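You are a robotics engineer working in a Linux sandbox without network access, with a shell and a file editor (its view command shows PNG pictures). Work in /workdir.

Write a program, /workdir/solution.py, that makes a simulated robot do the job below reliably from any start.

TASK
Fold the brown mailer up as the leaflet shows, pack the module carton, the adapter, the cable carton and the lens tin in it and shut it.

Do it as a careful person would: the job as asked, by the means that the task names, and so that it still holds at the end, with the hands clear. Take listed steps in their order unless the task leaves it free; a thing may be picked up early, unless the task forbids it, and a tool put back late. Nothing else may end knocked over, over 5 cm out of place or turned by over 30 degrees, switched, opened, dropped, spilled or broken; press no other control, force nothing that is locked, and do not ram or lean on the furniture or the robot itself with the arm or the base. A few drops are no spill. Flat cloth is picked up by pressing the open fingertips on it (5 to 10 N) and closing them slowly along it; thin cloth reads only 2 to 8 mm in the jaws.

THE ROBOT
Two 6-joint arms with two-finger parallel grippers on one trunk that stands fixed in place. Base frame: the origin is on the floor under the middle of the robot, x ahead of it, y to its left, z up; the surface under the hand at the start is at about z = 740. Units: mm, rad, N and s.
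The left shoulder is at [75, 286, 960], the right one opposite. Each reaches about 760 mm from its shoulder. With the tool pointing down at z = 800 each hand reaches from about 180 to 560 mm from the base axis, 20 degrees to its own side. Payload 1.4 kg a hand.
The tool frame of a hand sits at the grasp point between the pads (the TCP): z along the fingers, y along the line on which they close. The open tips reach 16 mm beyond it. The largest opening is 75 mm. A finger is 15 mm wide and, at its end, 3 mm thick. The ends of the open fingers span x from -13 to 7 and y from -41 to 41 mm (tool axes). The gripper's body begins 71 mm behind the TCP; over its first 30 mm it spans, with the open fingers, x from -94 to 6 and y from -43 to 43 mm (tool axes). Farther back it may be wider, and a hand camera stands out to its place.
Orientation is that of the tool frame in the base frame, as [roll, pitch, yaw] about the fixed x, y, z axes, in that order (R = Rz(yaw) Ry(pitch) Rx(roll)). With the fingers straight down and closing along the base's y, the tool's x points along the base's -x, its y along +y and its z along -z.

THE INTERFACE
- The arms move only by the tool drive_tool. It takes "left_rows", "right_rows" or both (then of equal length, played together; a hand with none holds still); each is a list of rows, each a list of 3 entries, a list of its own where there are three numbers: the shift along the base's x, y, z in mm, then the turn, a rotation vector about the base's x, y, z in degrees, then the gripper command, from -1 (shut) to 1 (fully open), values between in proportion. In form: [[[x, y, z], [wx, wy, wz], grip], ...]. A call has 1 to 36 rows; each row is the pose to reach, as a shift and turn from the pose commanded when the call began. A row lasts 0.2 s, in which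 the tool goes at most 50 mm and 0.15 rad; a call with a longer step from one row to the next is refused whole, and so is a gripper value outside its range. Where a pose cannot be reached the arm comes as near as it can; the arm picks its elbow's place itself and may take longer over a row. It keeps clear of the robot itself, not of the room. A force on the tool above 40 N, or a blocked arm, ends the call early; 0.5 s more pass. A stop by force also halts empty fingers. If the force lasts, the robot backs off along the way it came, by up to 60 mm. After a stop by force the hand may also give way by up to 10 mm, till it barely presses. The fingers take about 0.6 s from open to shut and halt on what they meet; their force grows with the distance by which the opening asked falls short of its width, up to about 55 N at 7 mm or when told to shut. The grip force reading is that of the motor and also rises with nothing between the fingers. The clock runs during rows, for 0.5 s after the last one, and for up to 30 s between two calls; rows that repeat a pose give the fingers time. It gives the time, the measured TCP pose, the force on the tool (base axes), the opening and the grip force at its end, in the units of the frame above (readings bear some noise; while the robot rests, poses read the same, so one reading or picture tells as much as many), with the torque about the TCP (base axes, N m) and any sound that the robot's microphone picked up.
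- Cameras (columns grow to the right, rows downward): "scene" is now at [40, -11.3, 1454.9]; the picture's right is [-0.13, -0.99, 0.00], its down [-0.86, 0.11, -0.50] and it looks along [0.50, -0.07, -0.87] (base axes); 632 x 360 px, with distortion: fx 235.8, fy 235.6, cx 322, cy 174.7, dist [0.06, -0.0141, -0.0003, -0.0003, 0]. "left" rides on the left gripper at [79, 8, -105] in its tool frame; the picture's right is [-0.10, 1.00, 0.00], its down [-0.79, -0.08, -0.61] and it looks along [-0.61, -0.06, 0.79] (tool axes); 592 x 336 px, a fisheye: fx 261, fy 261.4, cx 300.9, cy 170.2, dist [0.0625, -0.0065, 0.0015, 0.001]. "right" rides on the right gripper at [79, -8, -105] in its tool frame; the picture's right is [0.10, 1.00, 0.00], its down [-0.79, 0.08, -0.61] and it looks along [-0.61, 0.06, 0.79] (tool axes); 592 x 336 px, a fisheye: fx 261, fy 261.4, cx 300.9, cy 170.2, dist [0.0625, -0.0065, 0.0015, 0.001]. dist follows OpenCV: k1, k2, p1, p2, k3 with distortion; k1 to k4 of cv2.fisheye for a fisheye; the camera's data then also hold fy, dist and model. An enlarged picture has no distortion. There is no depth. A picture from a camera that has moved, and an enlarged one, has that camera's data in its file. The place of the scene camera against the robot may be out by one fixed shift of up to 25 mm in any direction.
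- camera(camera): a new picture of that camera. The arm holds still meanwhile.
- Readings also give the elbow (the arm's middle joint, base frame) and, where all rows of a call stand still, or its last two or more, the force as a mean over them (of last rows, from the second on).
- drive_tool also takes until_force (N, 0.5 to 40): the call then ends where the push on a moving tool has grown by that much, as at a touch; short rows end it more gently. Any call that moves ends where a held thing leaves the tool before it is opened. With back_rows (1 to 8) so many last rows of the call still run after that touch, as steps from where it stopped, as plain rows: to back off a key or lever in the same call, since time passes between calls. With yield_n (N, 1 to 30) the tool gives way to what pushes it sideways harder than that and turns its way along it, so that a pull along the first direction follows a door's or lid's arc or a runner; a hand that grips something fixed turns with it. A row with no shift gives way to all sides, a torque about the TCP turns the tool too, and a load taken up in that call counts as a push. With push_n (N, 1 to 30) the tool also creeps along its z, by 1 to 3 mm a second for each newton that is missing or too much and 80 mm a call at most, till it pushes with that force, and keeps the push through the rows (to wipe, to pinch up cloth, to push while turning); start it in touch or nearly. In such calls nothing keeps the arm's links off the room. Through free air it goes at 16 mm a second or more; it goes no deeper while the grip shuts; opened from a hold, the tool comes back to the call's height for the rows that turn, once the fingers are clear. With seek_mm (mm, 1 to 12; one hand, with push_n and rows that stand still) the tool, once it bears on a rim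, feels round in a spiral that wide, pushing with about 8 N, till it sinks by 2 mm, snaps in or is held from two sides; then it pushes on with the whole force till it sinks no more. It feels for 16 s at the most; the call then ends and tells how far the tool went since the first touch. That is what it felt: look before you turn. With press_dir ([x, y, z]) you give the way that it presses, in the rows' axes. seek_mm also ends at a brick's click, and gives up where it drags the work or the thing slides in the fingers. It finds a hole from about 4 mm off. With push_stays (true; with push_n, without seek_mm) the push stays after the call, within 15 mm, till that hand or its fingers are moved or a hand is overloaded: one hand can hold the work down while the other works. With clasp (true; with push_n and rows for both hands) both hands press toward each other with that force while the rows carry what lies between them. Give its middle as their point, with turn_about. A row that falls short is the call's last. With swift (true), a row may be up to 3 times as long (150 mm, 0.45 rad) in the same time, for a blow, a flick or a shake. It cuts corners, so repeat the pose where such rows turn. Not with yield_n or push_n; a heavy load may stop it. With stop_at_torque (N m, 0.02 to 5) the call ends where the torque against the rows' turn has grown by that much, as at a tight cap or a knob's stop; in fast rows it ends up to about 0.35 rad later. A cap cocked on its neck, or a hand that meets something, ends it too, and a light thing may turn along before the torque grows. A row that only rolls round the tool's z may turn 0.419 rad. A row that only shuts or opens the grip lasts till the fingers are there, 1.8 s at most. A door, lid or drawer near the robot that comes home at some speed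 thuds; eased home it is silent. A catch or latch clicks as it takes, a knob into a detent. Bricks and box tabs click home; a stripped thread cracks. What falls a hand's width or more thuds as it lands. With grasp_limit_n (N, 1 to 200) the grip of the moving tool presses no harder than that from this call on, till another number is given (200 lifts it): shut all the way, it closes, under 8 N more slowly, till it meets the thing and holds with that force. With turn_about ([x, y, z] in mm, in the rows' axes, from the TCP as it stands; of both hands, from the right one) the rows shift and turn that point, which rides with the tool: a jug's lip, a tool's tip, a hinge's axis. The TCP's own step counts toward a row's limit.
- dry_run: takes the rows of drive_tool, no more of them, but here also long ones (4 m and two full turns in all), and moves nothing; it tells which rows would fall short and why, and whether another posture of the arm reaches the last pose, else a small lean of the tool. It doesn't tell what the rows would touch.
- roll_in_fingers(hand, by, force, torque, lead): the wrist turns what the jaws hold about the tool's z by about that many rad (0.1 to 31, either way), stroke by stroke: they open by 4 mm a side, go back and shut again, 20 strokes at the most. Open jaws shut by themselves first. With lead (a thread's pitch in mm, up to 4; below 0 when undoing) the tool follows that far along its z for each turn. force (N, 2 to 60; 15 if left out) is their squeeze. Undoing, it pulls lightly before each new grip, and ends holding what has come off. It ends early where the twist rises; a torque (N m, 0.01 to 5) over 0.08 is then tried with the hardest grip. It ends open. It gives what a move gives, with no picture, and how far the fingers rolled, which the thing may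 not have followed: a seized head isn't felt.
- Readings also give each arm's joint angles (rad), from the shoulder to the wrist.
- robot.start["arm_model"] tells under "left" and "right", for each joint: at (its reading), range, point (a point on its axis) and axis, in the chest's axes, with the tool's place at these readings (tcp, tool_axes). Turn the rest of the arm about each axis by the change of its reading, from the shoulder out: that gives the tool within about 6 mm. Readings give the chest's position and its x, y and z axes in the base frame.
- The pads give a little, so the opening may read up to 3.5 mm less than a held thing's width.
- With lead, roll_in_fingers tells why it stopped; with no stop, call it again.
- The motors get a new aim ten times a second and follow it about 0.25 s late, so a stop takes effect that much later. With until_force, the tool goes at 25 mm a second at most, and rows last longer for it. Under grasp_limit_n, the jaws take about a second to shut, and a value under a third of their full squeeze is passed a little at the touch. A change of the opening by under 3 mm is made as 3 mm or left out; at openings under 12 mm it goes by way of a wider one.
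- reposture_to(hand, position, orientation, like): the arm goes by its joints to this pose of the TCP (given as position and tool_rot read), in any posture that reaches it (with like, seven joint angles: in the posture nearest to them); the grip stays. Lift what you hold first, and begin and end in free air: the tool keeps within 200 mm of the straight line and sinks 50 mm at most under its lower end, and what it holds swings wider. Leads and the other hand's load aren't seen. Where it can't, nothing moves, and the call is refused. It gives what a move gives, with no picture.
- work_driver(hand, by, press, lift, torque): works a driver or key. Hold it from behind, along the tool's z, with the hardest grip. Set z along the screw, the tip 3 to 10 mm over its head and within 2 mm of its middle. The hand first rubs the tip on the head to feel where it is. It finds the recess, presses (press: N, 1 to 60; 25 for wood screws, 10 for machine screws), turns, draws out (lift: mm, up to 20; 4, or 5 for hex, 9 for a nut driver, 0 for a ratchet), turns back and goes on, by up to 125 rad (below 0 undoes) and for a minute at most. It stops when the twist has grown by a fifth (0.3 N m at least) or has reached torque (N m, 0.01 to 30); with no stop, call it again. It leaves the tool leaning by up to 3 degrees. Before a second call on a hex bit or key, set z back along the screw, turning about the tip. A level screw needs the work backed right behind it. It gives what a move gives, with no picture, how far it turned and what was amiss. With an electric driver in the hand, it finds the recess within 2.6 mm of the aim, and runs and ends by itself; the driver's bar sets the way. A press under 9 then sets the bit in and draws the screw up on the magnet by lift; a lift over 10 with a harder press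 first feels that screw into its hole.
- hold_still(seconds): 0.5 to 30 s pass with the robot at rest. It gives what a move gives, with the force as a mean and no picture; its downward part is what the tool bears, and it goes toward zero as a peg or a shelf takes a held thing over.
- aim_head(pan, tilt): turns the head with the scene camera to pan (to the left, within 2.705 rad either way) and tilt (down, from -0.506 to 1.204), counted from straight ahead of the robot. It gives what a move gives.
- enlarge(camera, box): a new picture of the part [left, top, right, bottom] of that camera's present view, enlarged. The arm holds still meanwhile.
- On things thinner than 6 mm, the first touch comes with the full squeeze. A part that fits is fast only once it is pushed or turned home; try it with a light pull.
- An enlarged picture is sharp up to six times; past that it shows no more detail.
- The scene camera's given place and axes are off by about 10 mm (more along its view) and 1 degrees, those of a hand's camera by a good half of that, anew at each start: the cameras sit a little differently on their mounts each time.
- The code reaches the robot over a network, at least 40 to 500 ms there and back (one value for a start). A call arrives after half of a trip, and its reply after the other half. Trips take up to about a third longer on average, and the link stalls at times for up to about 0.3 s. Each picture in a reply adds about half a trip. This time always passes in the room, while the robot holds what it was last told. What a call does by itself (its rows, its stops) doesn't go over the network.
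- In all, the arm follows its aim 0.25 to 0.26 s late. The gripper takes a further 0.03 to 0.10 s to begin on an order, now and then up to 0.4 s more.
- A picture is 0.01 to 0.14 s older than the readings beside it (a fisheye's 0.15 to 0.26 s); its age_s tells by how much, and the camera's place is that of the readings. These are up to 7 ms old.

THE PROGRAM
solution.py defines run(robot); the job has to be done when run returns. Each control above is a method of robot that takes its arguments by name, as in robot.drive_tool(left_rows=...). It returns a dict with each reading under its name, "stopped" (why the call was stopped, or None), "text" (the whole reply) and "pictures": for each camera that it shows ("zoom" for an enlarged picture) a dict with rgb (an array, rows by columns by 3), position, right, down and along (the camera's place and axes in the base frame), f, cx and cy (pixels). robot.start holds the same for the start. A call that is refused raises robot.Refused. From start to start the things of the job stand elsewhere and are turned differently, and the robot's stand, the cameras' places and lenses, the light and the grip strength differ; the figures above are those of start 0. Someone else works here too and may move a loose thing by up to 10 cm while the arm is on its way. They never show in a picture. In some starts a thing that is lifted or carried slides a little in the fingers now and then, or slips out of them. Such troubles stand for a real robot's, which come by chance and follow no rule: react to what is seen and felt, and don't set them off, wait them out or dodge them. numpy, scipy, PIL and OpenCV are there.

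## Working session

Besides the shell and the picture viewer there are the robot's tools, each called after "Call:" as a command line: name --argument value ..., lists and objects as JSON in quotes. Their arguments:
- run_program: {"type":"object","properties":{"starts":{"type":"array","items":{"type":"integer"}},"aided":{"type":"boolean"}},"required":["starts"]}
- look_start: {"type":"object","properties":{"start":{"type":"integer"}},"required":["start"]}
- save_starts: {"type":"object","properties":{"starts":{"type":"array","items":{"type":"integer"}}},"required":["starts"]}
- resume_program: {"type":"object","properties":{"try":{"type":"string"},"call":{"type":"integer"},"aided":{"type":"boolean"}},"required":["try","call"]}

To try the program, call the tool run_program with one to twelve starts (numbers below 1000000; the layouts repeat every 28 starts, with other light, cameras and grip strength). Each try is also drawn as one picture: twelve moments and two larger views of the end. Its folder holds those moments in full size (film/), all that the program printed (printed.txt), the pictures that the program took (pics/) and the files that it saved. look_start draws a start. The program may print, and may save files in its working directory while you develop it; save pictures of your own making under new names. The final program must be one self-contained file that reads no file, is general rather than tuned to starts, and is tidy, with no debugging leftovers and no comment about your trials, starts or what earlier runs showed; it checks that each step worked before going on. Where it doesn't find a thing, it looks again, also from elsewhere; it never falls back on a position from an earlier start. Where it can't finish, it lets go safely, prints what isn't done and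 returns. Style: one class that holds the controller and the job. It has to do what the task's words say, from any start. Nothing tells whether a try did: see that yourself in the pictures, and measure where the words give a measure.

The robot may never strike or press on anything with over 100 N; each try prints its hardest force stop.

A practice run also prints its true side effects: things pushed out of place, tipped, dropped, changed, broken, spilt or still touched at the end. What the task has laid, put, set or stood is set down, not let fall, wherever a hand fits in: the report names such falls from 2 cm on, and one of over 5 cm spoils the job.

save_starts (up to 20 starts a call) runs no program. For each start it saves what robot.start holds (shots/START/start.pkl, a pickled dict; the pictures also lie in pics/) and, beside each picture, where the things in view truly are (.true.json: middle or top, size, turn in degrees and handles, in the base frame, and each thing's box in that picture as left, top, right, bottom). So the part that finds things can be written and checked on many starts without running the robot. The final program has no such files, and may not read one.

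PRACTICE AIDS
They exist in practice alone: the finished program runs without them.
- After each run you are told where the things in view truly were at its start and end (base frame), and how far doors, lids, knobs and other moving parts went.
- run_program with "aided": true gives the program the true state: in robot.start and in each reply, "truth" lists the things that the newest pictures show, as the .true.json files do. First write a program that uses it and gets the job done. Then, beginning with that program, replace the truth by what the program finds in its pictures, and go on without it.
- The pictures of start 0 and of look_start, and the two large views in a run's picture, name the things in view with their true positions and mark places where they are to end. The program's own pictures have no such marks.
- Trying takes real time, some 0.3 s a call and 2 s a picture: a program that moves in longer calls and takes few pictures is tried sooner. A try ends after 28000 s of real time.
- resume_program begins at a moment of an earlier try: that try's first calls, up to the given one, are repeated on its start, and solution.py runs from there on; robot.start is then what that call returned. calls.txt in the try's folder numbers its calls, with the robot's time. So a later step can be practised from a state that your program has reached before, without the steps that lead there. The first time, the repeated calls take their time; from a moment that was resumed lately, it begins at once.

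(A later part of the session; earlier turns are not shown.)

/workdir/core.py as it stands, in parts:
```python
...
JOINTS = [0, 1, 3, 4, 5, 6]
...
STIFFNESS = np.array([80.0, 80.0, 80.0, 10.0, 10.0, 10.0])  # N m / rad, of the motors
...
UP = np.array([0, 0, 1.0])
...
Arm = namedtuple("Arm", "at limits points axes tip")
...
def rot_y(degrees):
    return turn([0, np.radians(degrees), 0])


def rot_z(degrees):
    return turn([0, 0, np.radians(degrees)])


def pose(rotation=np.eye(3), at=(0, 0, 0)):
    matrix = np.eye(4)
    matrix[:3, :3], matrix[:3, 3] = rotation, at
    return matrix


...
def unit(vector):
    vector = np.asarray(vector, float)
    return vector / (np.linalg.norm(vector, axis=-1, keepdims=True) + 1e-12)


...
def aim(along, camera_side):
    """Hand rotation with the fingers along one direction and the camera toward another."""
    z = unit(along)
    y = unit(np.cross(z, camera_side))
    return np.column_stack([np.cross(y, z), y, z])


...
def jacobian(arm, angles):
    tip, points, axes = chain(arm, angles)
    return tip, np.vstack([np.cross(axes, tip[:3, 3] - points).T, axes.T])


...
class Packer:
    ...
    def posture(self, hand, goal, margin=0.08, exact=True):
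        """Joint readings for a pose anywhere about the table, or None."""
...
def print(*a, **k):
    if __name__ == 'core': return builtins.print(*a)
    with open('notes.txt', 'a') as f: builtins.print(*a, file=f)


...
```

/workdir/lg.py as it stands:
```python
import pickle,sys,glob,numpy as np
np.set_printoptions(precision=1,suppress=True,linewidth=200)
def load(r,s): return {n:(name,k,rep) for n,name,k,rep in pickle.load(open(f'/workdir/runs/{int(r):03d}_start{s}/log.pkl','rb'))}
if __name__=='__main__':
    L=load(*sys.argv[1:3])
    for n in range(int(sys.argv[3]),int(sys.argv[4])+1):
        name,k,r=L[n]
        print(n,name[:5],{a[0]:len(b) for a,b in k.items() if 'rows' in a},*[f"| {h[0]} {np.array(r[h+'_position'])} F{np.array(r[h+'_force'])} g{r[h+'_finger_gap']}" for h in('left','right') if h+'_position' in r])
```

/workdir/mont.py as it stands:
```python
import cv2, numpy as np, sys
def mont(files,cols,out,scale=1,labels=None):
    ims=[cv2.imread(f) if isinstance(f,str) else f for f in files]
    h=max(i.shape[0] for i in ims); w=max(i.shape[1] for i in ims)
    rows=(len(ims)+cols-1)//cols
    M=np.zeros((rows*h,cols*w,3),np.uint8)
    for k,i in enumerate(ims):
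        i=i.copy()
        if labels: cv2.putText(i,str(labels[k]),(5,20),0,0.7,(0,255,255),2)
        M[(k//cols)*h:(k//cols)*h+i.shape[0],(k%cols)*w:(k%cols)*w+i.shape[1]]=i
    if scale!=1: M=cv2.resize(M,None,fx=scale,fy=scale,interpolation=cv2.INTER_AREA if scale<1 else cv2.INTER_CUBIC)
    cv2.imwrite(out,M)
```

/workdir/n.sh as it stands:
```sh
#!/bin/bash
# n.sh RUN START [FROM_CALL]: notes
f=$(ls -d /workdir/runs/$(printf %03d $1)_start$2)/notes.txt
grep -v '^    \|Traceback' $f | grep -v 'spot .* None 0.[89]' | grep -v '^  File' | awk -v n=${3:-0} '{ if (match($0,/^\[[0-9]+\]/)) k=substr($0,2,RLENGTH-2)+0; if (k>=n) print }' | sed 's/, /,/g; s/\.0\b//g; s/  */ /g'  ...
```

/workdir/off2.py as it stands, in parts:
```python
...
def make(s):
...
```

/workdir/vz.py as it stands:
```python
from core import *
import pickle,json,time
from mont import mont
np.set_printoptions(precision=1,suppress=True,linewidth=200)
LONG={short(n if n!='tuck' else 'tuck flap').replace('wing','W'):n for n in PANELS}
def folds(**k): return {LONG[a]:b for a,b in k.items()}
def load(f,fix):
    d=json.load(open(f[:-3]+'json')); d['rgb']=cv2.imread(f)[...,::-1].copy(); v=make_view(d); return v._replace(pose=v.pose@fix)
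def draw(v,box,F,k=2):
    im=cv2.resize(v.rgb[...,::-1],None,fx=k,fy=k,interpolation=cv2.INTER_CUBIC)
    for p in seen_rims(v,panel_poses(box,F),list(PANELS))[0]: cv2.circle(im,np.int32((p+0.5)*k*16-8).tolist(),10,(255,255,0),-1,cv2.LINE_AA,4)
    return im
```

Call:
run_program --starts '[1,5,4,13,24,7]' --aided true

```text
start 1: the program ran to its end; ended at 1427 s after 613 calls; force stops 0; side effects: none; picture: runs/066_start1/film.png
truly, at the start (base frame, mm): brown mailer middle [480.0, -51.0, 741.0], turned 58.0 degrees; module carton middle [521.0, 236.0, 752.0], turned -141.0 degrees; brown mailer inside top [476.0, -49.0, 743.0], turned 58.0 degrees; adapter middle [720.0, 74.0, 749.0], turned 66.0 degrees; cable carton middle [653.0, -279.0, 748.0], turned 140.0 degrees; lens tin middle [410.0, -397.0, 750.0], turned -25.0 degrees; brown mailer lid middle [336.0, 39.0, 741.0], turned to -0.0 degrees (shut 90.0, open 0.0); brown mailer tuck flap middle [268.0, 82.0, 741.0], turned to -0.0 degrees (shut 90.0, open 0.0); brown mailer left inner wall middle [378.0, -213.0, 741.0], turned to 0.0 degrees (shut 90.0, open 0.0); brown mailer left wall top middle [395.0, -186.0, 741.0], turned to 0.0 degrees (shut 90.0, open 0.0); brown mailer right lid wing middle [393.0, 131.0, 741.0], turned to 0.0 degrees (shut 90.0, open 0.0); brown mailer left outer wall middle [412.0, -159.0, 741.0], turned to -0.0 degrees (shut 90.0, open 0.0); brown mailer back wall middle [407.0, -6.0, 741.0], turned to -0.0 degrees (shut 90.0, open 0.0); brown mailer left back ear middle [345.0, -108.0, 741.0], turned to 0.0 degrees (shut 90.0, open 0.0); brown mailer left lid wing middle [278.0, -52.0, 741.0], turned to 0.0 degrees (shut 90.0, open 0.0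); brown mailer right back ear middle [472.0, 95.0, 741.0], turned to 0.0 degrees (shut 90.0, open 0.0)
truly, at the end (base frame, mm): adapter middle [401.0, 51.0, 752.0], turned -177.0 degrees; power lead middle [455.0, 407.0, 742.0]; power lead middle [455.0, 502.0, 742.0]; brown mailer left wall top middle [421.0, 116.0, 799.0], turned to 94.0 degrees (shut 90.0, open 0.0); brown mailer left outer wall middle [420.0, 119.0, 771.0], turned to 89.6 degrees (shut 90.0, open 0.0); power plug middle [569.0, 383.0, 746.0], turned -90.0 degrees; power plug middle [569.0, 432.0, 746.0], turned -90.0 degrees; brown mailer left inner wall middle [421.0, 112.0, 771.0], turned to 86.3 degrees (shut 90.0, open 0.0); brown mailer left lid wing middle [422.0, 107.0, 776.0], turned to 90.3 degrees (shut 90.0, open 0.0); power plug middle [569.0, 478.0, 746.0], turned -90.0 degrees; brown mailer right wall top middle [434.0, -74.0, 800.0], turned to 83.0 degrees (shut 90.0, open 0.0); power plug middle [569.0, 527.0, 746.0], turned -90.0 degrees; brown mailer right outer wall middle [434.0, -78.0, 771.0], turned to 89.6 degrees (shut 90.0, open 0.0); brown mailer right inner wall middle [433.0, -70.0, 772.0], turned to 96.3 degrees (shut 90.0, open 0.0); power plug middle [569.0, 575.0, 746.0], turned -90.0 degrees; brown mailer right lid wing middle [434.0, -62.0, 776.0], turned to 100.8 degrees (shut 90.0, open 0.0)
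truly, parts that move: brown mailer lid turns from 90 (shut) to 0 (open) degrees: -0 at the start, -5.1 to 91.5 on the way, 91.5 at the end; brown mailer tuck flap turns from 90 (shut) to 0 (open) degrees: -0 at the start, -0 to 116.1 on the way, 88 at the end; brown mailer left inner wall turns from 90 (shut) to 0 (open) degrees: 0 at the start, -0.1 to 108.6 on the way, 86.3 at the end; brown mailer left wall top turns from 90 (shut) to 0 (open) degrees: 0 at the start, 0 to 113.1 on the way, 94 at the end; brown mailer right lid wing turns from 90 (shut) to 0 (open) degrees: 0 at the start, -1.4 to 172 on the way, 100.8 at the end; brown mailer left outer wall turns from 90 (shut) to 0 (open) degrees: -0 at the start, -0 to 90.5 on the way, 89.6 at the end; brown mailer back wall turns from 90 (shut) to 0 (open) degrees: -0 at the start, -0 to 146.4 on the way, 90.9 at the end; brown mailer left back ear turns from 90 (shut) to 0 (open) degrees: 0 at the start, -23.7 to 154.9 on the way, 89.5 at the end
real time 1012 cpu 110

start 5: the program ran to its end; ended at 1352 s after 634 calls; force stops 2, the hardest at 40 N; side effects: none; picture: runs/066_start5/film.png
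truly, at the start (base frame, mm): brown mailer middle [468.0, 42.0, 741.0], turned 162.0 degrees; module carton middle [527.0, 389.0, 752.0], turned -85.0 degrees; brown mailer inside top [467.0, 38.0, 743.0], turned 162.0 degrees; adapter middle [626.0, 237.0, 749.0], turned 63.0 degrees; cable carton middle [334.0, -318.0, 748.0], turned -13.0 degrees; lens tin middle [512.0, -352.0, 750.0], turned 46.0 degrees; brown mailer right lid wing middle [313.0, -88.0, 741.0], turned to 0.0 degrees (shut 90.0, open 0.0); power lead middle [405.0, 507.0, 742.0]; brown mailer lid middle [417.0, -120.0, 741.0], turned to -0.0 degrees (shut 90.0, open 0.0); brown mailer tuck flap middle [392.0, -196.0, 741.0], turned to -0.0 degrees (shut 90.0, open 0.0); power lead middle [405.0, 602.0, 742.0]; brown mailer right back ear middle [328.0, -3.0, 741.0], turned to 0.0 degrees (shut 90.0, open 0.0); brown mailer back wall middle [442.0, -40.0, 741.0], turned to -0.0 degrees (shut 90.0, open 0.0); power plug middle [519.0, 532.0, 746.0], turned -90.0 degrees; power plug middle [519.0, 483.0, 746.0], turned -90.0 degrees; power plug middle [519.0, 578.0, 746.0], turned -90.0 degrees
truly, at the end (base frame, mm): adapter middle [396.0, 36.0, 752.0], turned 179.0 degrees; power lead middle [405.0, 507.0, 742.0]; power lead middle [405.0, 602.0, 742.0]; power plug middle [519.0, 483.0, 746.0], turned -90.0 degrees; power plug middle [519.0, 532.0, 746.0], turned -90.0 degrees; brown mailer right wall top middle [419.0, -93.0, 800.0], turned to 85.5 degrees (shut 90.0, open 0.0); brown mailer left wall top middle [416.0, 98.0, 799.0], turned to 94.1 degrees (shut 90.0, open 0.0); power plug middle [519.0, 578.0, 746.0], turned -90.0 degrees; brown mailer right outer wall middle [419.0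, -96.0, 771.0], turned to 89.5 degrees (shut 90.0, open 0.0); brown mailer left outer wall middle [416.0, 101.0, 771.0], turned to 89.6 degrees (shut 90.0, open 0.0); brown mailer right inner wall middle [419.0, -89.0, 772.0], turned to 93.7 degrees (shut 90.0, open 0.0); brown mailer left inner wall middle [416.0, 95.0, 771.0], turned to 86.3 degrees (shut 90.0, open 0.0); brown mailer left lid wing middle [416.0, 90.0, 776.0], turned to 90.1 degrees (shut 90.0, open 0.0); brown mailer right lid wing middle [419.0, -81.0, 776.0], turned to 99.6 degrees (shut 90.0, open 0.0); power plug middle [519.0, 627.0, 746.0], turned -90.0 degrees; power plug middle [519.0, 675.0, 746.0], turned -90.0 degrees
truly, parts that move: brown mailer right lid wing turns from 90 (shut) to 0 (open) degrees: 0 at the start, -1.2 to 172 on the way, 99.6 at the end; brown mailer lid turns from 90 (shut) to 0 (open) degrees: -0 at the start, -5.5 to 91.5 on the way, 91.5 at the end; brown mailer tuck flap turns from 90 (shut) to 0 (open) degrees: -0 at the start, -0.5 to 116.3 on the way, 88 at the end; brown mailer right back ear turns from 90 (shut) to 0 (open) degrees: 0 at the start, -5.3 to 158.3 on the way, 89.5 at the end; brown mailer back wall turns from 90 (shut) to 0 (open) degrees: -0 at the start, -0 to 144.1 on the way, 90.9 at the end; brown mailer right front ear turns from 90 (shut) to 0 (open) degrees: -0 at the start, -13 to 149.3 on the way, 89.5 at the end; brown mailer right inner wall turns from 90 (shut) to 0 (open) degrees: -0 at the start, -1.2 to 107.8 on the way, 93.7 at the end; brown mailer right wall top turns from 90 (shut) to 0 (open) degrees: -0 at the start, -0 to 99.8 on the way, 85.5 at the end
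real time 962 cpu 111

start 4: the program ran to its end; ended at 1344 s after 638 calls; force stops 0; side effects: none; picture: runs/066_start4/film.png
truly, at the start (base frame, mm): brown mailer middle [469.0, -13.0, 741.0], turned -95.0 degrees; module carton middle [560.0, 412.0, 752.0], turned -91.0 degrees; brown mailer inside top [473.0, -14.0, 743.0], turned -95.0 degrees; adapter middle [460.0, 298.0, 749.0], turned -128.0 degrees; cable carton middle [516.0, -383.0, 748.0], turned 75.0 degrees; lens tin middle [606.0, -279.0, 750.0], turned -121.0 degrees; brown mailer left front ear middle [395.0, 113.0, 741.0], turned to -0.0 degrees (shut 90.0, open 0.0); brown mailer left inner wall middle [486.0, 177.0, 741.0], turned to 0.0 degrees (shut 90.0, open 0.0); brown mailer left wall top middle [483.0, 146.0, 741.0], turned to 0.0 degrees (shut 90.0, open 0.0); brown mailer left outer wall middle [480.0, 114.0, 741.0], turned to -0.0 degrees (shut 90.0, open 0.0); brown mailer front wall middle [384.0, -6.0, 741.0], turned to 0.0 degrees (shut 90.0, open 0.0); brown mailer left back ear middle [563.0, 98.0, 741.0], turned to 0.0 degrees (shut 90.0, open 0.0); brown mailer back wall middle [554.0, -21.0, 741.0], turned to -0.0 degrees (shut 90.0, open 0.0); brown mailer right front ear middle [374.0, -125.0, 741.0], turned to -0.0 degrees (shut 90.0, open 0.0); brown mailer left lid wing middle [648.0, 79.0, 741.0], turned to 0.0 degrees (shut 90.0, open 0.0); brown mailer right inner wall middle [451.0, -204.0, 741.0], turned to 0.0 degrees (shut 90.0, open 0.0)
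truly, at the end (base frame, mm): adapter middle [395.0, 16.0, 752.0], turned 4.0 degrees; cable carton middle [449.0, -49.0, 751.0], turned -176.0 degrees; lens tin middle [406.0, -49.0, 753.0], turned -122.0 degrees; power lead middle [455.0, 507.0, 742.0]; power lead middle [455.0, 602.0, 742.0]; brown mailer right wall top middle [423.0, -109.0, 800.0], turned to 85.1 degrees (shut 90.0, open 0.0); brown mailer right outer wall middle [423.0, -112.0, 771.0], turned to 89.5 degrees (shut 90.0, open 0.0); brown mailer left wall top middle [413.0, 81.0, 799.0], turned to 94.1 degrees (shut 90.0, open 0.0); brown mailer right inner wall middle [423.0, -105.0, 772.0], turned to 94.2 degrees (shut 90.0, open 0.0); brown mailer right lid wing middle [423.0, -97.0, 776.0], turned to 100.0 degrees (shut 90.0, open 0.0); power plug middle [569.0, 483.0, 746.0], turned -90.0 degrees; brown mailer left outer wall middle [413.0, 85.0, 771.0], turned to 89.6 degrees (shut 90.0, open 0.0); brown mailer left inner wall middle [413.0, 78.0, 771.0], turned to 86.2 degrees (shut 90.0, open 0.0); brown mailer left lid wing middle [414.0, 74.0, 776.0], turned to 88.7 degrees (shut 90.0, open 0.0); power plug middle [569.0, 532.0, 746.0], turned -90.0 degrees; power plug middle [569.0, 578.0, 746.0], turned -90.0 degrees
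truly, parts that move: brown mailer left front ear turns from 90 (shut) to 0 (open) degrees: -0 at the start, -18.4 to 148.3 on the way, 89.5 at the end; brown mailer left inner wall turns from 90 (shut) to 0 (open) degrees: 0 at the start, -0.8 to 109.5 on the way, 86.2 at the end; brown mailer left wall top turns from 90 (shut) to 0 (open) degrees: 0 at the start, 0 to 114.2 on the way, 94.1 at the end; brown mailer left outer wall turns from 90 (shut) to 0 (open) degrees: -0 at the start, -0 to 90.5 on the way, 89.6 at the end; brown mailer front wall turns from 90 (shut) to 0 (open) degrees: 0 at the start, 0 to 143 on the way, 89.5 at the end; brown mailer left back ear turns from 90 (shut) to 0 (open) degrees: 0 at the start, -18.3 to 153.8 on the way, 89.5 at the end; brown mailer back wall turns from 90 (shut) to 0 (open) degrees: -0 at the start, -0 to 144.4 on the way, 90.9 at the end; brown mailer right front ear turns from 90 (shut) to 0 (open) degrees: -0 at the start, -18.4 to 149.6 on the way, 89.5 at the end
real time 1007 cpu 104

start 13: the program ran to its end; ended at 1260 s after 589 calls; force stops 0; side effects: none; picture: runs/066_start13/film.png
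truly, at the start (base frame, mm): brown mailer middle [503.0, 30.0, 741.0], turned 37.0 degrees; module carton middle [586.0, 377.0, 752.0], turned -170.0 degrees; brown mailer inside top [501.0, 33.0, 743.0], turned 37.0 degrees; adapter middle [720.0, 334.0, 749.0], turned 64.0 degrees; cable carton middle [665.0, -188.0, 748.0], turned 9.0 degrees; lens tin middle [520.0, -236.0, 750.0], turned -85.0 degrees; brown mailer left inner wall middle [351.0, -86.0, 741.0], turned to 0.0 degrees (shut 90.0, open 0.0); brown mailer left wall top middle [376.0, -67.0, 741.0], turned to 0.0 degrees (shut 90.0, open 0.0); brown mailer left outer wall middle [402.0, -47.0, 741.0], turned to -0.0 degrees (shut 90.0, open 0.0); brown mailer left front ear middle [459.0, -109.0, 741.0], turned to -0.0 degrees (shut 90.0, open 0.0); brown mailer left back ear middle [357.0, 24.0, 741.0], turned to 0.0 degrees (shut 90.0, open 0.0); power lead middle [455.0, 558.0, 742.0]; brown mailer left lid wing middle [314.0, 100.0, 741.0], turned to 0.0 degrees (shut 90.0, open 0.0); brown mailer front wall middle [555.0, -37.0, 741.0], turned to 0.0 degrees (shut 90.0, open 0.0); brown mailer back wall middle [451.0, 98.0, 741.0], turned to -0.0 degrees (shut 90.0, open 0.0); power lead middle [455.0, 653.0, 742.0]
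truly, at the end (base frame, mm): brown mailer middle [421.0, -8.0, 741.0], turned -88.0 degrees; adapter middle [397.0, 20.0, 752.0], turned -179.0 degrees; cable carton middle [448.0, -46.0, 751.0], turned 1.0 degrees; power lead middle [455.0, 558.0, 742.0]; brown mailer right wall top middle [425.0, -103.0, 800.0], turned to 83.2 degrees (shut 90.0, open 0.0); brown mailer right outer wall middle [425.0, -107.0, 771.0], turned to 89.6 degrees (shut 90.0, open 0.0); power lead middle [455.0, 653.0, 742.0]; brown mailer left wall top middle [418.0, 87.0, 799.0], turned to 94.0 degrees (shut 90.0, open 0.0); brown mailer right inner wall middle [425.0, -99.0, 772.0], turned to 96.1 degrees (shut 90.0, open 0.0); brown mailer right lid wing middle [425.0, -91.0, 776.0], turned to 99.9 degrees (shut 90.0, open 0.0); brown mailer left outer wall middle [418.0, 90.0, 771.0], turned to 89.6 degrees (shut 90.0, open 0.0); power plug middle [569.0, 534.0, 746.0], turned -90.0 degrees; brown mailer left inner wall middle [418.0, 84.0, 771.0], turned to 86.4 degrees (shut 90.0, open 0.0); brown mailer left lid wing middle [419.0, 79.0, 776.0], turned to 88.7 degrees (shut 90.0, open 0.0); power plug middle [569.0, 582.0, 746.0], turned -90.0 degrees; power plug middle [569.0, 629.0, 746.0], turned -90.0 degrees
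truly, parts that move: brown mailer left inner wall turns from 90 (shut) to 0 (open) degrees: 0 at the start, -0.2 to 99.7 on the way, 86.4 at the end; brown mailer left wall top turns from 90 (shut) to 0 (open) degrees: 0 at the start, 0 to 120.7 on the way, 94 at the end; brown mailer left outer wall turns from 90 (shut) to 0 (open) degrees: -0 at the start, -0 to 90.5 on the way, 89.6 at the end; brown mailer left front ear turns from 90 (shut) to 0 (open) degrees: -0 at the start, -15 to 145.7 on the way, 89.5 at the end; brown mailer left back ear turns from 90 (shut) to 0 (open) degrees: 0 at the start, -19.7 to 155.8 on the way, 89.5 at the end; brown mailer left lid wing turns from 90 (shut) to 0 (open) degrees: 0 at the start, -1 to 169.2 on the way, 88.7 at the end; brown mailer front wall turns from 90 (shut) to 0 (open) degrees: 0 at the start, -0.3 to 142 on the way, 89.3 at the end; brown mailer back wall turns from 90 (shut) to 0 (open) degrees: -0 at the start, -0 to 145 on the way, 91 at the end
real time 950 cpu 113

start 24: the program ran to its end; ended at 1509 s after 626 calls; force stops 3, the hardest at 40 N; side effects: none; picture: runs/066_start24/film.png
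truly, at the start (base frame, mm): brown mailer middle [391.0, 20.0, 741.0], turned -35.0 degrees; module carton middle [301.0, 265.0, 752.0], turned 90.0 degrees; brown mailer inside top [393.0, 23.0, 743.0], turned -35.0 degrees; adapter middle [377.0, 453.0, 749.0], turned -159.0 degrees; cable carton middle [497.0, -197.0, 748.0], turned -33.0 degrees; lens tin middle [316.0, -177.0, 750.0], turned 172.0 degrees; brown mailer left back ear middle [340.0, 158.0, 741.0], turned to 0.0 degrees (shut 90.0, open 0.0); brown mailer left lid wing middle [399.0, 222.0, 741.0], turned to 0.0 degrees (shut 90.0, open 0.0); brown mailer front wall middle [342.0, -50.0, 741.0], turned to 0.0 degrees (shut 90.0, open 0.0); brown mailer left front ear middle [244.0, 19.0, 741.0], turned to -0.0 degrees (shut 90.0, open 0.0); brown mailer left outer wall middle [286.0, 93.0, 741.0], turned to -0.0 degrees (shut 90.0, open 0.0); brown mailer left wall top middle [259.0, 111.0, 741.0], turned to 0.0 degrees (shut 90.0, open 0.0); brown mailer left inner wall middle [233.0, 129.0, 741.0], turned to 0.0 degrees (shut 90.0, open 0.0); brown mailer back wall middle [440.0, 91.0, 741.0], turned to -0.0 degrees (shut 90.0, open 0.0); brown mailer lid middle [487.0, 159.0, 741.0], turned to -0.0 degrees (shut 90.0, open 0.0); brown mailer right front ear middle [441.0, -117.0, 741.0], turned to -0.0 degrees (shut 90.0, open 0.0)
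truly, at the end (base frame, mm): brown mailer middle [403.0, -1.0, 741.0], turned -89.0 degrees; module carton middle [431.0, 27.0, 755.0], turned -6.0 degrees; brown mailer inside top [407.0, -1.0, 743.0], turned -89.0 degrees; adapter middle [385.0, 32.0, 752.0], turned 176.0 degrees; cable carton middle [433.0, -44.0, 751.0], turned -4.0 degrees; lens tin middle [387.0, -43.0, 753.0], turned 148.0 degrees; power lead middle [355.0, 557.0, 742.0]; power plug middle [469.0, 533.0, 746.0], turned -90.0 degrees; power lead middle [355.0, 652.0, 742.0]; power plug middle [469.0, 582.0, 746.0], turned -90.0 degrees; brown mailer right lid wing middle [438.0, -100.0, 853.0], turned to 54.0 degrees (shut 90.0, open 0.0); brown mailer right wall top middle [405.0, -97.0, 800.0], turned to 83.9 degrees (shut 90.0, open 0.0); power plug middle [469.0, 628.0, 746.0], turned -90.0 degrees; brown mailer left lid wing middle [431.0, 91.0, 853.0], turned to 77.9 degrees (shut 90.0, open 0.0); brown mailer left wall top middle [401.0, 94.0, 800.0], turned to 84.1 degrees (shut 90.0, open 0.0); brown mailer right outer wall middle [405.0, -100.0, 771.0], turned to 89.5 degrees (shut 90.0, open 0.0)
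truly, parts that move: brown mailer left back ear turns from 90 (shut) to 0 (open) degrees: 0 at the start, -27.7 to 153.8 on the way, 89.5 at the end; brown mailer left lid wing turns from 90 (shut) to 0 (open) degrees: 0 at the start, 0 to 167.4 on the way, 77.9 at the end; brown mailer front wall turns from 90 (shut) to 0 (open) degrees: 0 at the start, 0 to 143.1 on the way, 89.3 at the end; brown mailer left front ear turns from 90 (shut) to 0 (open) degrees: -0 at the start, -18.7 to 148.3 on the way, 89.5 at the end; brown mailer left outer wall turns from 90 (shut) to 0 (open) degrees: -0 at the start, -0 to 90.4 on the way, 89.5 at the end; brown mailer left wall top turns from 90 (shut) to 0 (open) degrees: 0 at the start, 0 to 114.7 on the way, 84.1 at the end; brown mailer left inner wall turns from 90 (shut) to 0 (open) degrees: 0 at the start, -1.9 to 98 on the way, 95.2 at the end; brown mailer back wall turns from 90 (shut) to 0 (open) degrees: -0 at the start, -0 to 147.7 on the way, 89.2 at the end
real time 1043 cpu 116

start 7: the program ran to its end; ended at 1319 s after 615 calls; force stops 0; side effects: none; picture: runs/066_start7/film.png
truly, at the start (base frame, mm): brown mailer middle [457.0, -149.0, 741.0], turned -82.0 degrees; module carton middle [434.0, 144.0, 752.0], turned 95.0 degrees; brown mailer inside top [461.0, -148.0, 743.0], turned -82.0 degrees; adapter middle [546.0, 165.0, 749.0], turned -14.0 degrees; cable carton middle [726.0, -362.0, 748.0], turned -165.0 degrees; lens tin middle [604.0, -345.0, 750.0], turned -71.0 degrees; power lead middle [455.0, 452.0, 742.0]; power lead middle [455.0, 357.0, 742.0]; brown mailer right front ear middle [390.0, -279.0, 741.0], turned to -0.0 degrees (shut 90.0,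 open 0.0); power plug middle [569.0, 428.0, 746.0], turned -90.0 degrees; power plug middle [569.0, 382.0, 746.0], turned -90.0 degrees; power plug middle [569.0, 477.0, 746.0], turned -90.0 degrees; power plug middle [569.0, 333.0, 746.0], turned -90.0 degrees; power plug middle [569.0, 525.0, 746.0], turned -90.0 degrees; brown mailer right inner wall middle [483.0, -338.0, 741.0], turned to 0.0 degrees (shut 90.0, open 0.0); brown mailer right wall top middle [479.0, -307.0, 741.0], turned to 0.0 degrees (shut 90.0, open 0.0)
truly, at the end (base frame, mm): brown mailer middle [422.0, -9.0, 741.0], turned -90.0 degrees; adapter middle [400.0, 24.0, 752.0], turned -4.0 degrees; cable carton middle [451.0, -46.0, 751.0], turned 2.0 degrees; lens tin middle [407.0, -48.0, 753.0], turned -59.0 degrees; power lead middle [455.0, 357.0, 742.0]; power lead middle [455.0, 452.0, 742.0]; power plug middle [569.0, 382.0, 746.0], turned -90.0 degrees; power plug middle [569.0, 428.0, 746.0], turned -90.0 degrees; brown mailer right wall top middle [423.0, -104.0, 800.0], turned to 81.5 degrees (shut 90.0, open 0.0); power plug middle [569.0, 333.0, 746.0], turned -90.0 degrees; power plug middle [569.0, 477.0, 746.0], turned -90.0 degrees; brown mailer left wall top middle [422.0, 86.0, 799.0], turned to 93.7 degrees (shut 90.0, open 0.0); brown mailer right outer wall middle [423.0, -108.0, 771.0], turned to 89.6 degrees (shut 90.0, open 0.0); power plug middle [569.0, 525.0, 746.0], turned -90.0 degrees; brown mailer right inner wall middle [423.0, -100.0, 772.0], turned to 97.7 degrees (shut 90.0, open 0.0); brown mailer left outer wall middle [422.0, 89.0, 771.0], turned to 89.6 degrees (shut 90.0, open 0.0)
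truly, parts that move: brown mailer right front ear turns from 90 (shut) to 0 (open) degrees: -0 at the start, -18 to 147.6 on the way, 89.5 at the end; brown mailer right inner wall turns from 90 (shut) to 0 (open) degrees: 0 at the start, -1.4 to 110.1 on the way, 97.7 at the end; brown mailer right wall top turns from 90 (shut) to 0 (open) degrees: 0 at the start, 0 to 112.6 on the way, 81.5 at the end; brown mailer right outer wall turns from 90 (shut) to 0 (open) degrees: -0 at the start, -0 to 90.5 on the way, 89.6 at the end; brown mailer front wall turns from 90 (shut) to 0 (open) degrees: 0 at the start, -0.1 to 142.8 on the way, 89.5 at the end; brown mailer left inner wall turns from 90 (shut) to 0 (open) degrees: 0 at the start, -1.2 to 110.2 on the way, 86.6 at the end; brown mailer left wall top turns from 90 (shut) to 0 (open) degrees: 0 at the start, 0 to 111 on the way, 93.7 at the end; brown mailer left outer wall turns from 90 (shut) to 0 (open) degrees: -0 at the start, -0 to 90.5 on the way, 89.6 at the end
real time 972 cpu 99
```

```bash
cd /workdir; cat > s.sh <<'E'
#!/bin/bash
# s.sh RUN: short story of each start (tries per step, troubles)
for d in /workdir/runs/$(printf %03d $1)_start${2:-*}; do
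echo "== ${d##*start}"; python3 - $d <<'P'
import sys,re
out=[];n=0;sl=0;lift=0
for l in open(sys.argv[1]+'/notes.txt'):
    l=l.strip()
    if 'inspect' in l: n+=1
    elif 'lifted' in l: lift+=1
    elif l.startswith('MARK'):
        k=l.split()[1]
        if k.startswith('caged'): continue
        k=''.join(w[:1] if i else w[:4] for i,w in enumerate(k.replace('_the','').split('_')))
        out.append(f"{k}@{l.split()[3]}"+(f"x{n}" if n!=1 else '')+(f"(l{lift})" if lift>1 else '')); n=lift=0
    elif 'SLACK' in l: sl+=1
    elif not l.startswith('[') or 'STOP' in l or 'ASTRAY' in l or ('SOUND' in l and 'click' not in l) or 'end:' in l: out.append('\n  '+l[:150]+'\n ')
print(' '.join(out).replace('\n  \n','\n'),'slack',sl)
P
done
E
chmod +x s.sh; ./s.sh 66
```

```text
== 1
read@257x8 raisfw@290 raisbw@305 foldre@321 foldle@337 rolllw@385(l2) rollrw@423 packmc@452 packa@473 packcc@493 packlt@510 foldlw@529 
  folding the right wing: the left hand does not rest on the mailer
  foldrw@558x2 shutl@611x2 
  The mailer is folded, packed and shut.
  [613] end: lI=86 lO=90 lT=94 lW=90 rI=96 rO=90 rT=83 rW=101
  slack 0
== 13
read@166x7 raisfw@199 raisbw@212 foldre@228 foldle@244 rolllw@291 rollrw@330 packmc@388x2 packa@440x2 packcc@459 packlt@480 foldlw@499 foldrw@537x2 shutl@587x2 
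  The mailer is folded, packed and shut.
  [589] end: lI=86 lO=90 lT=94 lW=89 rI=96 rO=90 rT=83 rW=100 box[421,-8,741] -88 t0
  slack 0
== 24

  [101] STOP stopped in row 22 (left hand): the force on the tool passed its limit at 40 N (the reading
  pushing the flat mailer: a move was cut short: stopped in row 22 (left hand): the force on the tool passed its limit at 40 N (the readings are from af
  [106] ASTRAY left [-11.72, 6.54, 4.89]
  [122] STOP stopped in row 4 (left hand): the force on the tool passed its limit at 40 N (the readings
  pushing the flat mailer: a move was cut short: stopped in row 4 (left hand): the force on the tool passed its limit at 40 N (the readings are from aft
  read@221x10 
  raising the front wall: the right hand has missed the card
  raisfw@273x2(l2) raisbw@289 foldre@305 foldle@321 rolllw@369(l2) 
  rolling the right wall: the right hand has missed the card
  rollrw@430x2(l2) packmc@459 packa@483 packcc@504 packlt@524 foldlw@543 
  folding the right wing: the left hand does not rest on the mailer
  [556] STOP stopped in row 6 (left hand): the force on the tool passed its limit at 40 N (the readings
  folding the right wing: a move was cut short: stopped in row 6 (left hand): the force on the tool passed its limit at 40 N (the readings are from afte
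  folding the right wing: the left hand does not rest on the mailer
  Given up: folding the right wing did not succeed in 5 tries. Not done: shutting the lid
  [626] end: lT=84 lW=78 rI=95 rO=90 rT=84 rW=54 box[403,-1,741] -89 t0
  slack 0
== 4
read@125x3 raisfw@158 raisbw@171 foldre@187 foldle@203 rolllw@253(l2) rollrw@297(l2) packmc@328 packa@350 packcc@371 packlt@395 
  folding the right wing: the left hand does not rest on the mailer
  foldrw@538x8 
  [582] STOP stopped in row 2 (right hand): the arm was blocked; the commanded pose is now the measured
  shutting the lid: a move was cut short: stopped in row 2 (right hand): the arm was blocked; the commanded pose is now the measured one
  shutl@636x3 
  The mailer is folded, packed and shut.
  [638] end: lI=86 lO=90 lT=94 lW=89 rI=94 rO=90 rT=85 rW=100
  slack 0
== 5

  [81] STOP stopped in row 17 (right hand): the force on the tool passed its limit at 40 N (the readin
  pushing the flat mailer: a move was cut short: stopped in row 17 (right hand): the force on the tool passed its limit at 40 N (the readings are from a
  pushing the flat mailer: a move was cut short: stops so far: 1, the hardest at 40 N
  [108] STOP stopped in row 22 (right hand): the arm was blocked (hand on something outside); the comma
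  pushing the flat mailer: a move was cut short: stopped in row 22 (right hand): the arm was blocked (hand on something outside); the commanded pose is 
  [122] STOP stopped in row 21 (right hand): the arm was blocked (hand on something outside); the comma
  pushing the flat mailer: a move was cut short: stopped in row 21 (right hand): the arm was blocked (hand on something outside); the commanded pose is 
  [136] STOP stopped in row 21 (right hand): the arm was blocked (hand on something outside); the comma
  pushing the flat mailer: a move was cut short: stopped in row 21 (right hand): the arm was blocked (hand on something outside); the commanded pose is 
  [150] STOP stopped in row 21 (right hand): the arm was blocked (hand on something outside); the comma
  pushing the flat mailer: a move was cut short: stopped in row 21 (right hand): the arm was blocked (hand on something outside); the commanded pose is 
  [155] ASTRAY right [-13.64, 3.88, 1.46]
  read@236x12 
  raising the front wall: the right hand has missed the card
  raisfw@288x2(l2) raisbw@301 foldre@317 foldle@333 rolllw@377 rollrw@415 packmc@443 packa@464 packcc@483 packlt@504 foldlw@523 
  [526] STOP stopped in row 7 (left hand): the force on the tool passed its limit at 40 N (the readings
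  folding the right wing: a move was cut short: stopped in row 7 (left hand): the force on the tool passed its limit at 40 N (the readings are from afte
  foldrw@580x4 shutl@632x2 
  The mailer is folded, packed and shut.
  [634] end: lI=86 lO=90 lT=94 lW=90 rI=94 rO=90 rT=86 rW=100
  slack 0
== 7
read@135x3 raisfw@168 raisbw@185 foldre@201 foldle@217 rolllw@266(l2) 
  rolling the right wall: the right hand has missed the card
  rollrw@327x2(l2) packmc@362 packa@384 packcc@424x2 packlt@448 foldlw@505x3 
  folding the right wing: the left hand does not rest on the mailer
  foldrw@553x3 shutl@613x3 
  The mailer is folded, packed and shut.
  [615] end: lO=90 lT=94 rI=98 rO=90 rT=82 box[422,-9,741] -90 t0
  slack 0
```

```bash
cd /workdir; W=130 ./n.sh 66 5 | awk '/MARK ready/{exit} {print}' | grep -v 'holds\|spot\|pushing the' | head -50; python3 - <<'E'
from lg import *
for s,cs in ((5,(81,108,122)),(24,(101,122))):
    L=load(66,s)
    for n in cs:
        name,k,r=L[n]; h='left' if 'left_rows' in k else 'right'
        print(s,n,h,len(k[h+'_rows']),'from',L[n-1][2].get(h+'_position'),'to',k[h+'_rows'][-1][0] and np.round(k[h+'_rows'][-1][0]),'at',r[h+'_position'],r[h+'_tool_rot'],r[h+'_force'],np.round(r[h+'_joint angles'],2))
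E
```

```text
[28] calibration 15 0.97 [2.21,-1.14,-3.2] [2.38,3.11,5.44] [456.15,37.59] 161.7
[28] calibration 16 1.01 [2.18,-1.13,-3.21] [2.47,3.14,5.46] [454.5,37.39] 161.64
[42] move adapter to [415,410] 17.35
[58] move cable carton to [415,-385] -13.36
[77] inspect 801 [453.67,36.37] 161.64 
[81] STOP stopped in row 17 (right hand): the force on the tool passed its limit at 40 N (the readin
[88] inspect 782 moved [456.28,55.8] 165.39 
[95] push 86+203j 250: box[478,61,742] 171 t0 | r at[-170,203,2] err[-16,-11,3] F[10,6,2]
[104] inspect 776 [463.84,55.64] 170.02 
[108] STOP stopped in row 22 (right hand): the arm was blocked (hand on something outside); the comma
[115] inspect 797 [464.26,55.07] 169.77 
[122] STOP stopped in row 21 (right hand): the arm was blocked (hand on something outside); the comma
[129] inspect 796 [464.26,55.07] 169.77 
[136] STOP stopped in row 21 (right hand): the arm was blocked (hand on something outside); the comma
[143] inspect 797 [464.52,56.14] 169.77 
[150] STOP stopped in row 21 (right hand): the arm was blocked (hand on something outside); the comma
[155] ASTRAY right [-13.64,3.88,1.46]
[158] inspect 797 [464.39,55.18] 169.77 
[161] push 86+203j 250: box[513,103,742] -165 t0 | r at[-79,237,-4] err[76,23,-3] F[12,6,13]
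[163] meant [502.89,79.95] -145.54
[166] inspect 762 moved [500.97,99.7] -164.79 
[171] push -151-136j 250: box[426,35,742] -135 t0 | l at[90,-109,-2] err[-3,-6,-1] F[-5,-2,3]
[173] meant [375.03,4.04] -120.77
[176] inspect 768 moved [411.7,30.8] -136.02 
[181] push 141+135j 130: box[449,74,741] -113 t0 | r at[9,226,-3] err[-6,4,-1] F[11,-7,1]
[183] meant [434.5,64.08] -112.81
[186] inspect 894 [435.43,69.13] -113.43 
[189] push -151-136j 130: box[429,11,742] -93 t0 | l at[-36,-142,-2] err[-1,-3,-1] F[-3,2,2]
[191] meant [403.6,6.23] -89.29
[194] inspect 953 moved [415.01,8.58] -93.79 
[198] push -207+0j 25: box[417,3,742] -87 t0 | l at[-204,23,-1] err[-1,-8,0] F[0,4,2]
[200] meant [406.73,0.42] -89.2
[203] inspect 1028 [403.16,-1.69] -87.33 
[235] calibration 32 1.18 [2.12,-1.16,-3.2] [2.49,3.18,5.47] [403.49,-1.41] -87.37
[235] calibration 32 1.18 [2.13,-1.16,-3.2] [2.49,3.19,5.47] [403.6,-1.44] -87.37
5 81 right 35 from [432.7, -257.1, 761.5] to [175. 204.   4.] at [443.2, -230.4, 759.9] [3.121, 0.044, 1.944] [1.7, -0.2, -0.5] [0.1 0.7 0.  1.8 0.6 1.6 1.3]
5 108 right 34 from [326.1, -179.3, 760.8] to [271.   7.   5.] at [331.7, -184.7, 762.9] [-3.01, -0.337, 1.957] [2.4, 1.0, -0.5] [0.1 0.7 0.  2.  0.7 1.3 1.2]
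5 122 right 34 from [331.3, -177.5, 761.1] to [276.   2.   2.] at [336.6, -181.8, 762.4] [-3.056, -0.32, 1.972] [2.4, 1.5, -0.8] [0.1 0.6 0.  2.  0.6 1.3 1.2]
24 101 left 34 from [446.3, 288.6, 754.8] to [ 188. -194.    3.] at [462.7, 270.6, 759.1] [2.936, 0.171, -1.855] [6.6, -1.1, -1.1] [0.1 0.9 0.  1.4 1.  1.8 1.4]
24 122 left 22 from [516.3, 222.3, 755.3] to [ 110. -115.    8.] at [523.0, 209.4, 757.2] [-2.829, 0.007, -1.862] [-4.6, -0.5, 1.7] [0.1 0.8 0.  1.7 0.3 1.5 1.4]
```

```bash
cd /workdir; cat > tmp/q.py <<'E'
import sys; sys.path.insert(0,'/workdir')
from vz import *
from lg import load as LL
import re
for s in (5,24,1,13,4,7):
    n,d=pickle.load(open(f'runs/066_start{s}/mark_ready.pkl','rb')); arms={h:Arm(*a) for h,a in d['arms'].items()}
    L=LL(66,s); T=open(f'runs/066_start{s}/notes.txt').read()
    cs=[int(x) for x in re.findall(r'\[(\d+)\] (?:push|STOP)',T) if int(x)<n]
    for c in cs:
        c0=c
        while len([v for a,v in L[c0-1][1].items() if 'rows' in a][0])==36: c0-=1
        name,k,r=L[c0]; h='left' if 'left_rows' in k else 'right'
        q=np.array(L[c0-1][2][h+'_joint angles'])[JOINTS]; tip,J=jacobian(arms[h],q); C=J[:3]@np.diag(1/STIFFNESS)@J[:3].T
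        t=unit(np.array(k[h+'_rows'][3][0])*(1,1,0)); ratio=t@C[:,2]/C[2,2]
        Lc=L[c][2]; print(s,c,h,'ratio %.2f'%ratio,'lean %.0f'%np.degrees(np.arcsin(tip[:3,2]@t)),'F0',L[c0-1][2][h+'_force'],'z',round(tip[2,3]),'F',Lc[h+'_force'],'STOP' if Lc['stopped'] else '')
E
python3 tmp/q.py
```

```text
5 81 right ratio 1.02 lean 18 F0 [1.2, -0.1, 3.2] z 747 F [1.7, -0.2, -0.5] STOP
5 95 right ratio 1.23 lean -1 F0 [-0.9, -0.4, 3.5] z 738 F [-10.9, -3.1, 1.5] 
5 108 right ratio 1.36 lean 20 F0 [-3.0, -2.9, 11.6] z 746 F [2.4, 1.0, -0.5] STOP
5 122 right ratio 1.32 lean 20 F0 [-2.4, -0.2, 6.4] z 747 F [2.4, 1.5, -0.8] STOP
5 136 right ratio 1.34 lean 18 F0 [-3.5, -1.1, 9.3] z 746 F [1.2, 0.2, 0.1] STOP
5 150 right ratio 1.33 lean 20 F0 [-2.4, -3.0, 5.1] z 746 F [2.0, 1.6, 0.1] STOP
5 161 right ratio 1.33 lean 17 F0 [-3.2, -0.9, 9.8] z 746 F [-13.3, -4.0, 13.2] 
5 171 left ratio -0.75 lean -19 F0 [-0.8, -0.3, 3.4] z 744 F [4.1, 2.8, 3.1] 
5 181 right ratio 0.89 lean 3 F0 [3.0, -1.2, 2.4] z 743 F [-12.5, -2.3, 0.6] 
5 189 left ratio -0.32 lean -1 F0 [-0.9, 0.0, 4.7] z 739 F [3.1, 2.0, 2.4] 
5 198 left ratio -0.37 lean -2 F0 [-4.2, 0.5, 2.7] z 740 F [4.3, -0.3, 1.9] 
24 101 left ratio 1.21 lean 16 F0 [-1.2, 1.3, 7.8] z 739 F [6.6, -1.1, -1.1] STOP
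24 113 left ratio 0.85 lean 13 F0 [-1.9, 0.1, 2.0] z 740 F [-11.6, 4.5, 3.0] 
24 122 left ratio 0.94 lean 15 F0 [-0.7, 0.2, 4.2] z 740 F [-4.6, -0.5, 1.7] STOP
24 133 left ratio 0.98 lean 16 F0 [-1.7, 2.1, 4.9] z 740 F [-5.1, 3.7, 2.5] 
24 142 left ratio 0.82 lean 14 F0 [-7.2, 1.8, 5.7] z 740 F [-4.7, 3.6, 2.0] 
24 154 left ratio 1.16 lean 16 F0 [-4.8, 2.8, 7.0] z 740 F [-15.4, 10.0, 17.0] 
24 166 left ratio 1.16 lean 17 F0 [-1.6, 0.8, 6.5] z 740 F [-15.8, 9.3, 16.6] 
24 174 right ratio 0.29 lean 4 F0 [0.3, 0.0, 3.3] z 740 F [-1.7, -2.9, 2.5] 
24 183 left ratio 0.30 lean 1 F0 [-0.1, -1.6, 6.2] z 739 F [-0.6, 2.8, 1.8] 
1 124 right ratio 0.05 lean 1 F0 [-1.9, -1.9, 4.7] z 741 F [3.4, 1.4, -0.4] 
1 180 right ratio -0.06 lean 2 F0 [-0.7, 0.5, 2.8] z 739 F [-2.2, -2.1, 1.6] 
1 191 left ratio 1.21 lean 14 F0 [-0.4, -0.4, 4.5] z 734 F [-4.6, 1.5, 2.4] 
1 201 right ratio -0.64 lean -14 F0 [-13.7, -4.0, 4.1] z 741 F [4.7, 0.2, 1.5] 
1 210 left ratio 1.05 lean 12 F0 [0.6, -0.4, 7.2] z 737 F [-5.7, 3.0, 2.1] 
1 219 right ratio -0.69 lean -15 F0 [5.0, 0.4, 4.0] z 741 F [5.2, 0.3, 2.1] 
13 80 left ratio 1.54 lean 15 F0 [-2.2, 0.9, 7.5] z 740 F [-9.4, 2.6, 1.4] 
13 89 left ratio -0.02 lean 2 F0 [0.9, -1.1, 4.8] z 742 F [-5.0, -0.5, 2.2] 
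13 101 right ratio -0.62 lean -26 F0 [-5.0, -2.5, 4.2] z 751 F [3.6, -0.2, 1.7] 
13 109 right ratio -0.59 lean -15 F0 [-2.8, -1.0, 4.3] z 749 F [3.9, -1.3, 2.3] 
13 118 left ratio 0.23 lean 4 F0 [3.8, 1.0, 5.0] z 739 F [-4.5, 2.7, 2.1] 
13 128 right ratio -0.83 lean -20 F0 [-3.5, 0.1, 4.1] z 747 F [5.2, 0.1, 1.6] 
4 42 left ratio -0.60 lean -11 F0 [-10.5, 3.0, 4.2] z 735 F [3.2, 0.5, 2.7] 
4 50 right ratio 0.00 lean 2 F0 [-0.1, 0.7, 5.0] z 740 F [4.9, -2.0, 2.1] 
4 62 right ratio -0.21 lean 2 F0 [11.0, 2.1, 2.9] z 742 F [4.9, 0.5, 2.8] 
7 87 right ratio -0.12 lean -0 F0 [0.8, 0.2, 6.0] z 739 F [2.6, -1.2, 1.1] 
7 97 right ratio 0.27 lean 1 F0 [-7.3, -1.6, 5.0] z 739 F [1.0, -2.5, 1.9] 
```

```bash
cd /workdir; cat > tmp/q.py <<'E'
import sys; sys.path.insert(0,'/workdir')
from off2 import *
p=make(21); h='right'; b=p.true[h].points[0]
for ang in (0,45,90):
  for spin in (0,60,90,110,-90):
    row=[]
    for r in (260,340,420,500,550):
        c=[]
        for tr in (0,12,24):
            t=rot_z(ang)@(1,0,0); R=rot_z(ang)@rot_y(tr)@rot_z(-ang)@rot_z(spin)@aim(-UP,(-1,0,0))
            q=p.posture(h,pose(R,(b[0]+r,b[1],740)),0.15)
            if q is None: c.append('  -  '); continue
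            J=jacobian(p.true[h],q)[1][:3]; C=J@np.diag(1/STIFFNESS)@J.T; c.append('%5.2f'%(t@C[:,2]/C[2,2]))
        row.append(' '.join(c))
    print(ang,'%4d'%spin,' |'.join(row))
E
python3 tmp/q.py
```

```text
0    0  0.28 -0.70 -0.80 | 0.37 -0.36 -0.55 | 0.35 -0.19   -   |  -     -     -   |  -     -     -  
0   60  0.78 -0.45 -0.77 | 0.68 -0.14 -0.50 | 0.57 -0.02   -   | 0.44   -     -   |  -     -     -  
0   90  1.27 -0.08 -0.71 | 0.99  0.13 -0.40 | 0.79  0.19   -   | 0.61   -     -   |  -     -     -  
0  110  1.59  0.27 -0.62 | 1.20  0.37 -0.31 | 0.93  0.36   -   | 0.72   -     -   |  -     -     -  
0  -90  1.27 -0.08 -0.71 | 0.99  0.13 -0.40 | 0.79  0.19   -   | 0.61   -     -   |  -     -     -  
45    0  0.20 -0.59 -0.76 | 0.26 -0.29 -0.51 | 0.25 -0.15   -   |  -     -     -   |  -     -     -  
45   60  0.22 -0.60 -0.75 | 0.28 -0.29 -0.48 | 0.27 -0.14   -   | 0.21   -     -   |  -     -     -  
45   90  0.56 -0.41 -0.71 | 0.49 -0.13 -0.42 | 0.41 -0.01 -0.25 | 0.32   -     -   |  -     -     -  
45  110  0.85 -0.20 -0.65 | 0.67  0.02 -0.35 | 0.53  0.10 -0.19 | 0.41   -     -   |  -     -     -  
45  -90  1.23  0.43 -0.46 | 0.92  0.40 -0.19 | 0.70  0.34 -0.08 | 0.54   -     -   |  -     -     -  
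90    0  0.00 -0.49 -0.72 | 0.00 -0.31 -0.49 | 0.00 -0.21 -0.35 |  -     -     -   |  -     -     -  
90   60 -0.47 -0.73 -0.75 |-0.29 -0.48 -0.52 |-0.20 -0.33 -0.38 |-0.15 -0.25   -   |  -     -     -  
90   90 -0.47 -0.70 -0.71 |-0.30 -0.46 -0.49 |-0.21 -0.32 -0.36 |-0.15 -0.25 -0.28 |  -     -     -  
90  110 -0.39 -0.64 -0.68 |-0.26 -0.42 -0.46 |-0.18 -0.30 -0.34 |-0.14 -0.23 -0.26 |  -     -     -  
90  -90  0.47  0.06 -0.40 | 0.30  0.03 -0.25 | 0.21  0.02 -0.17 | 0.15  0.02 -0.13 |  -     -     -  
```

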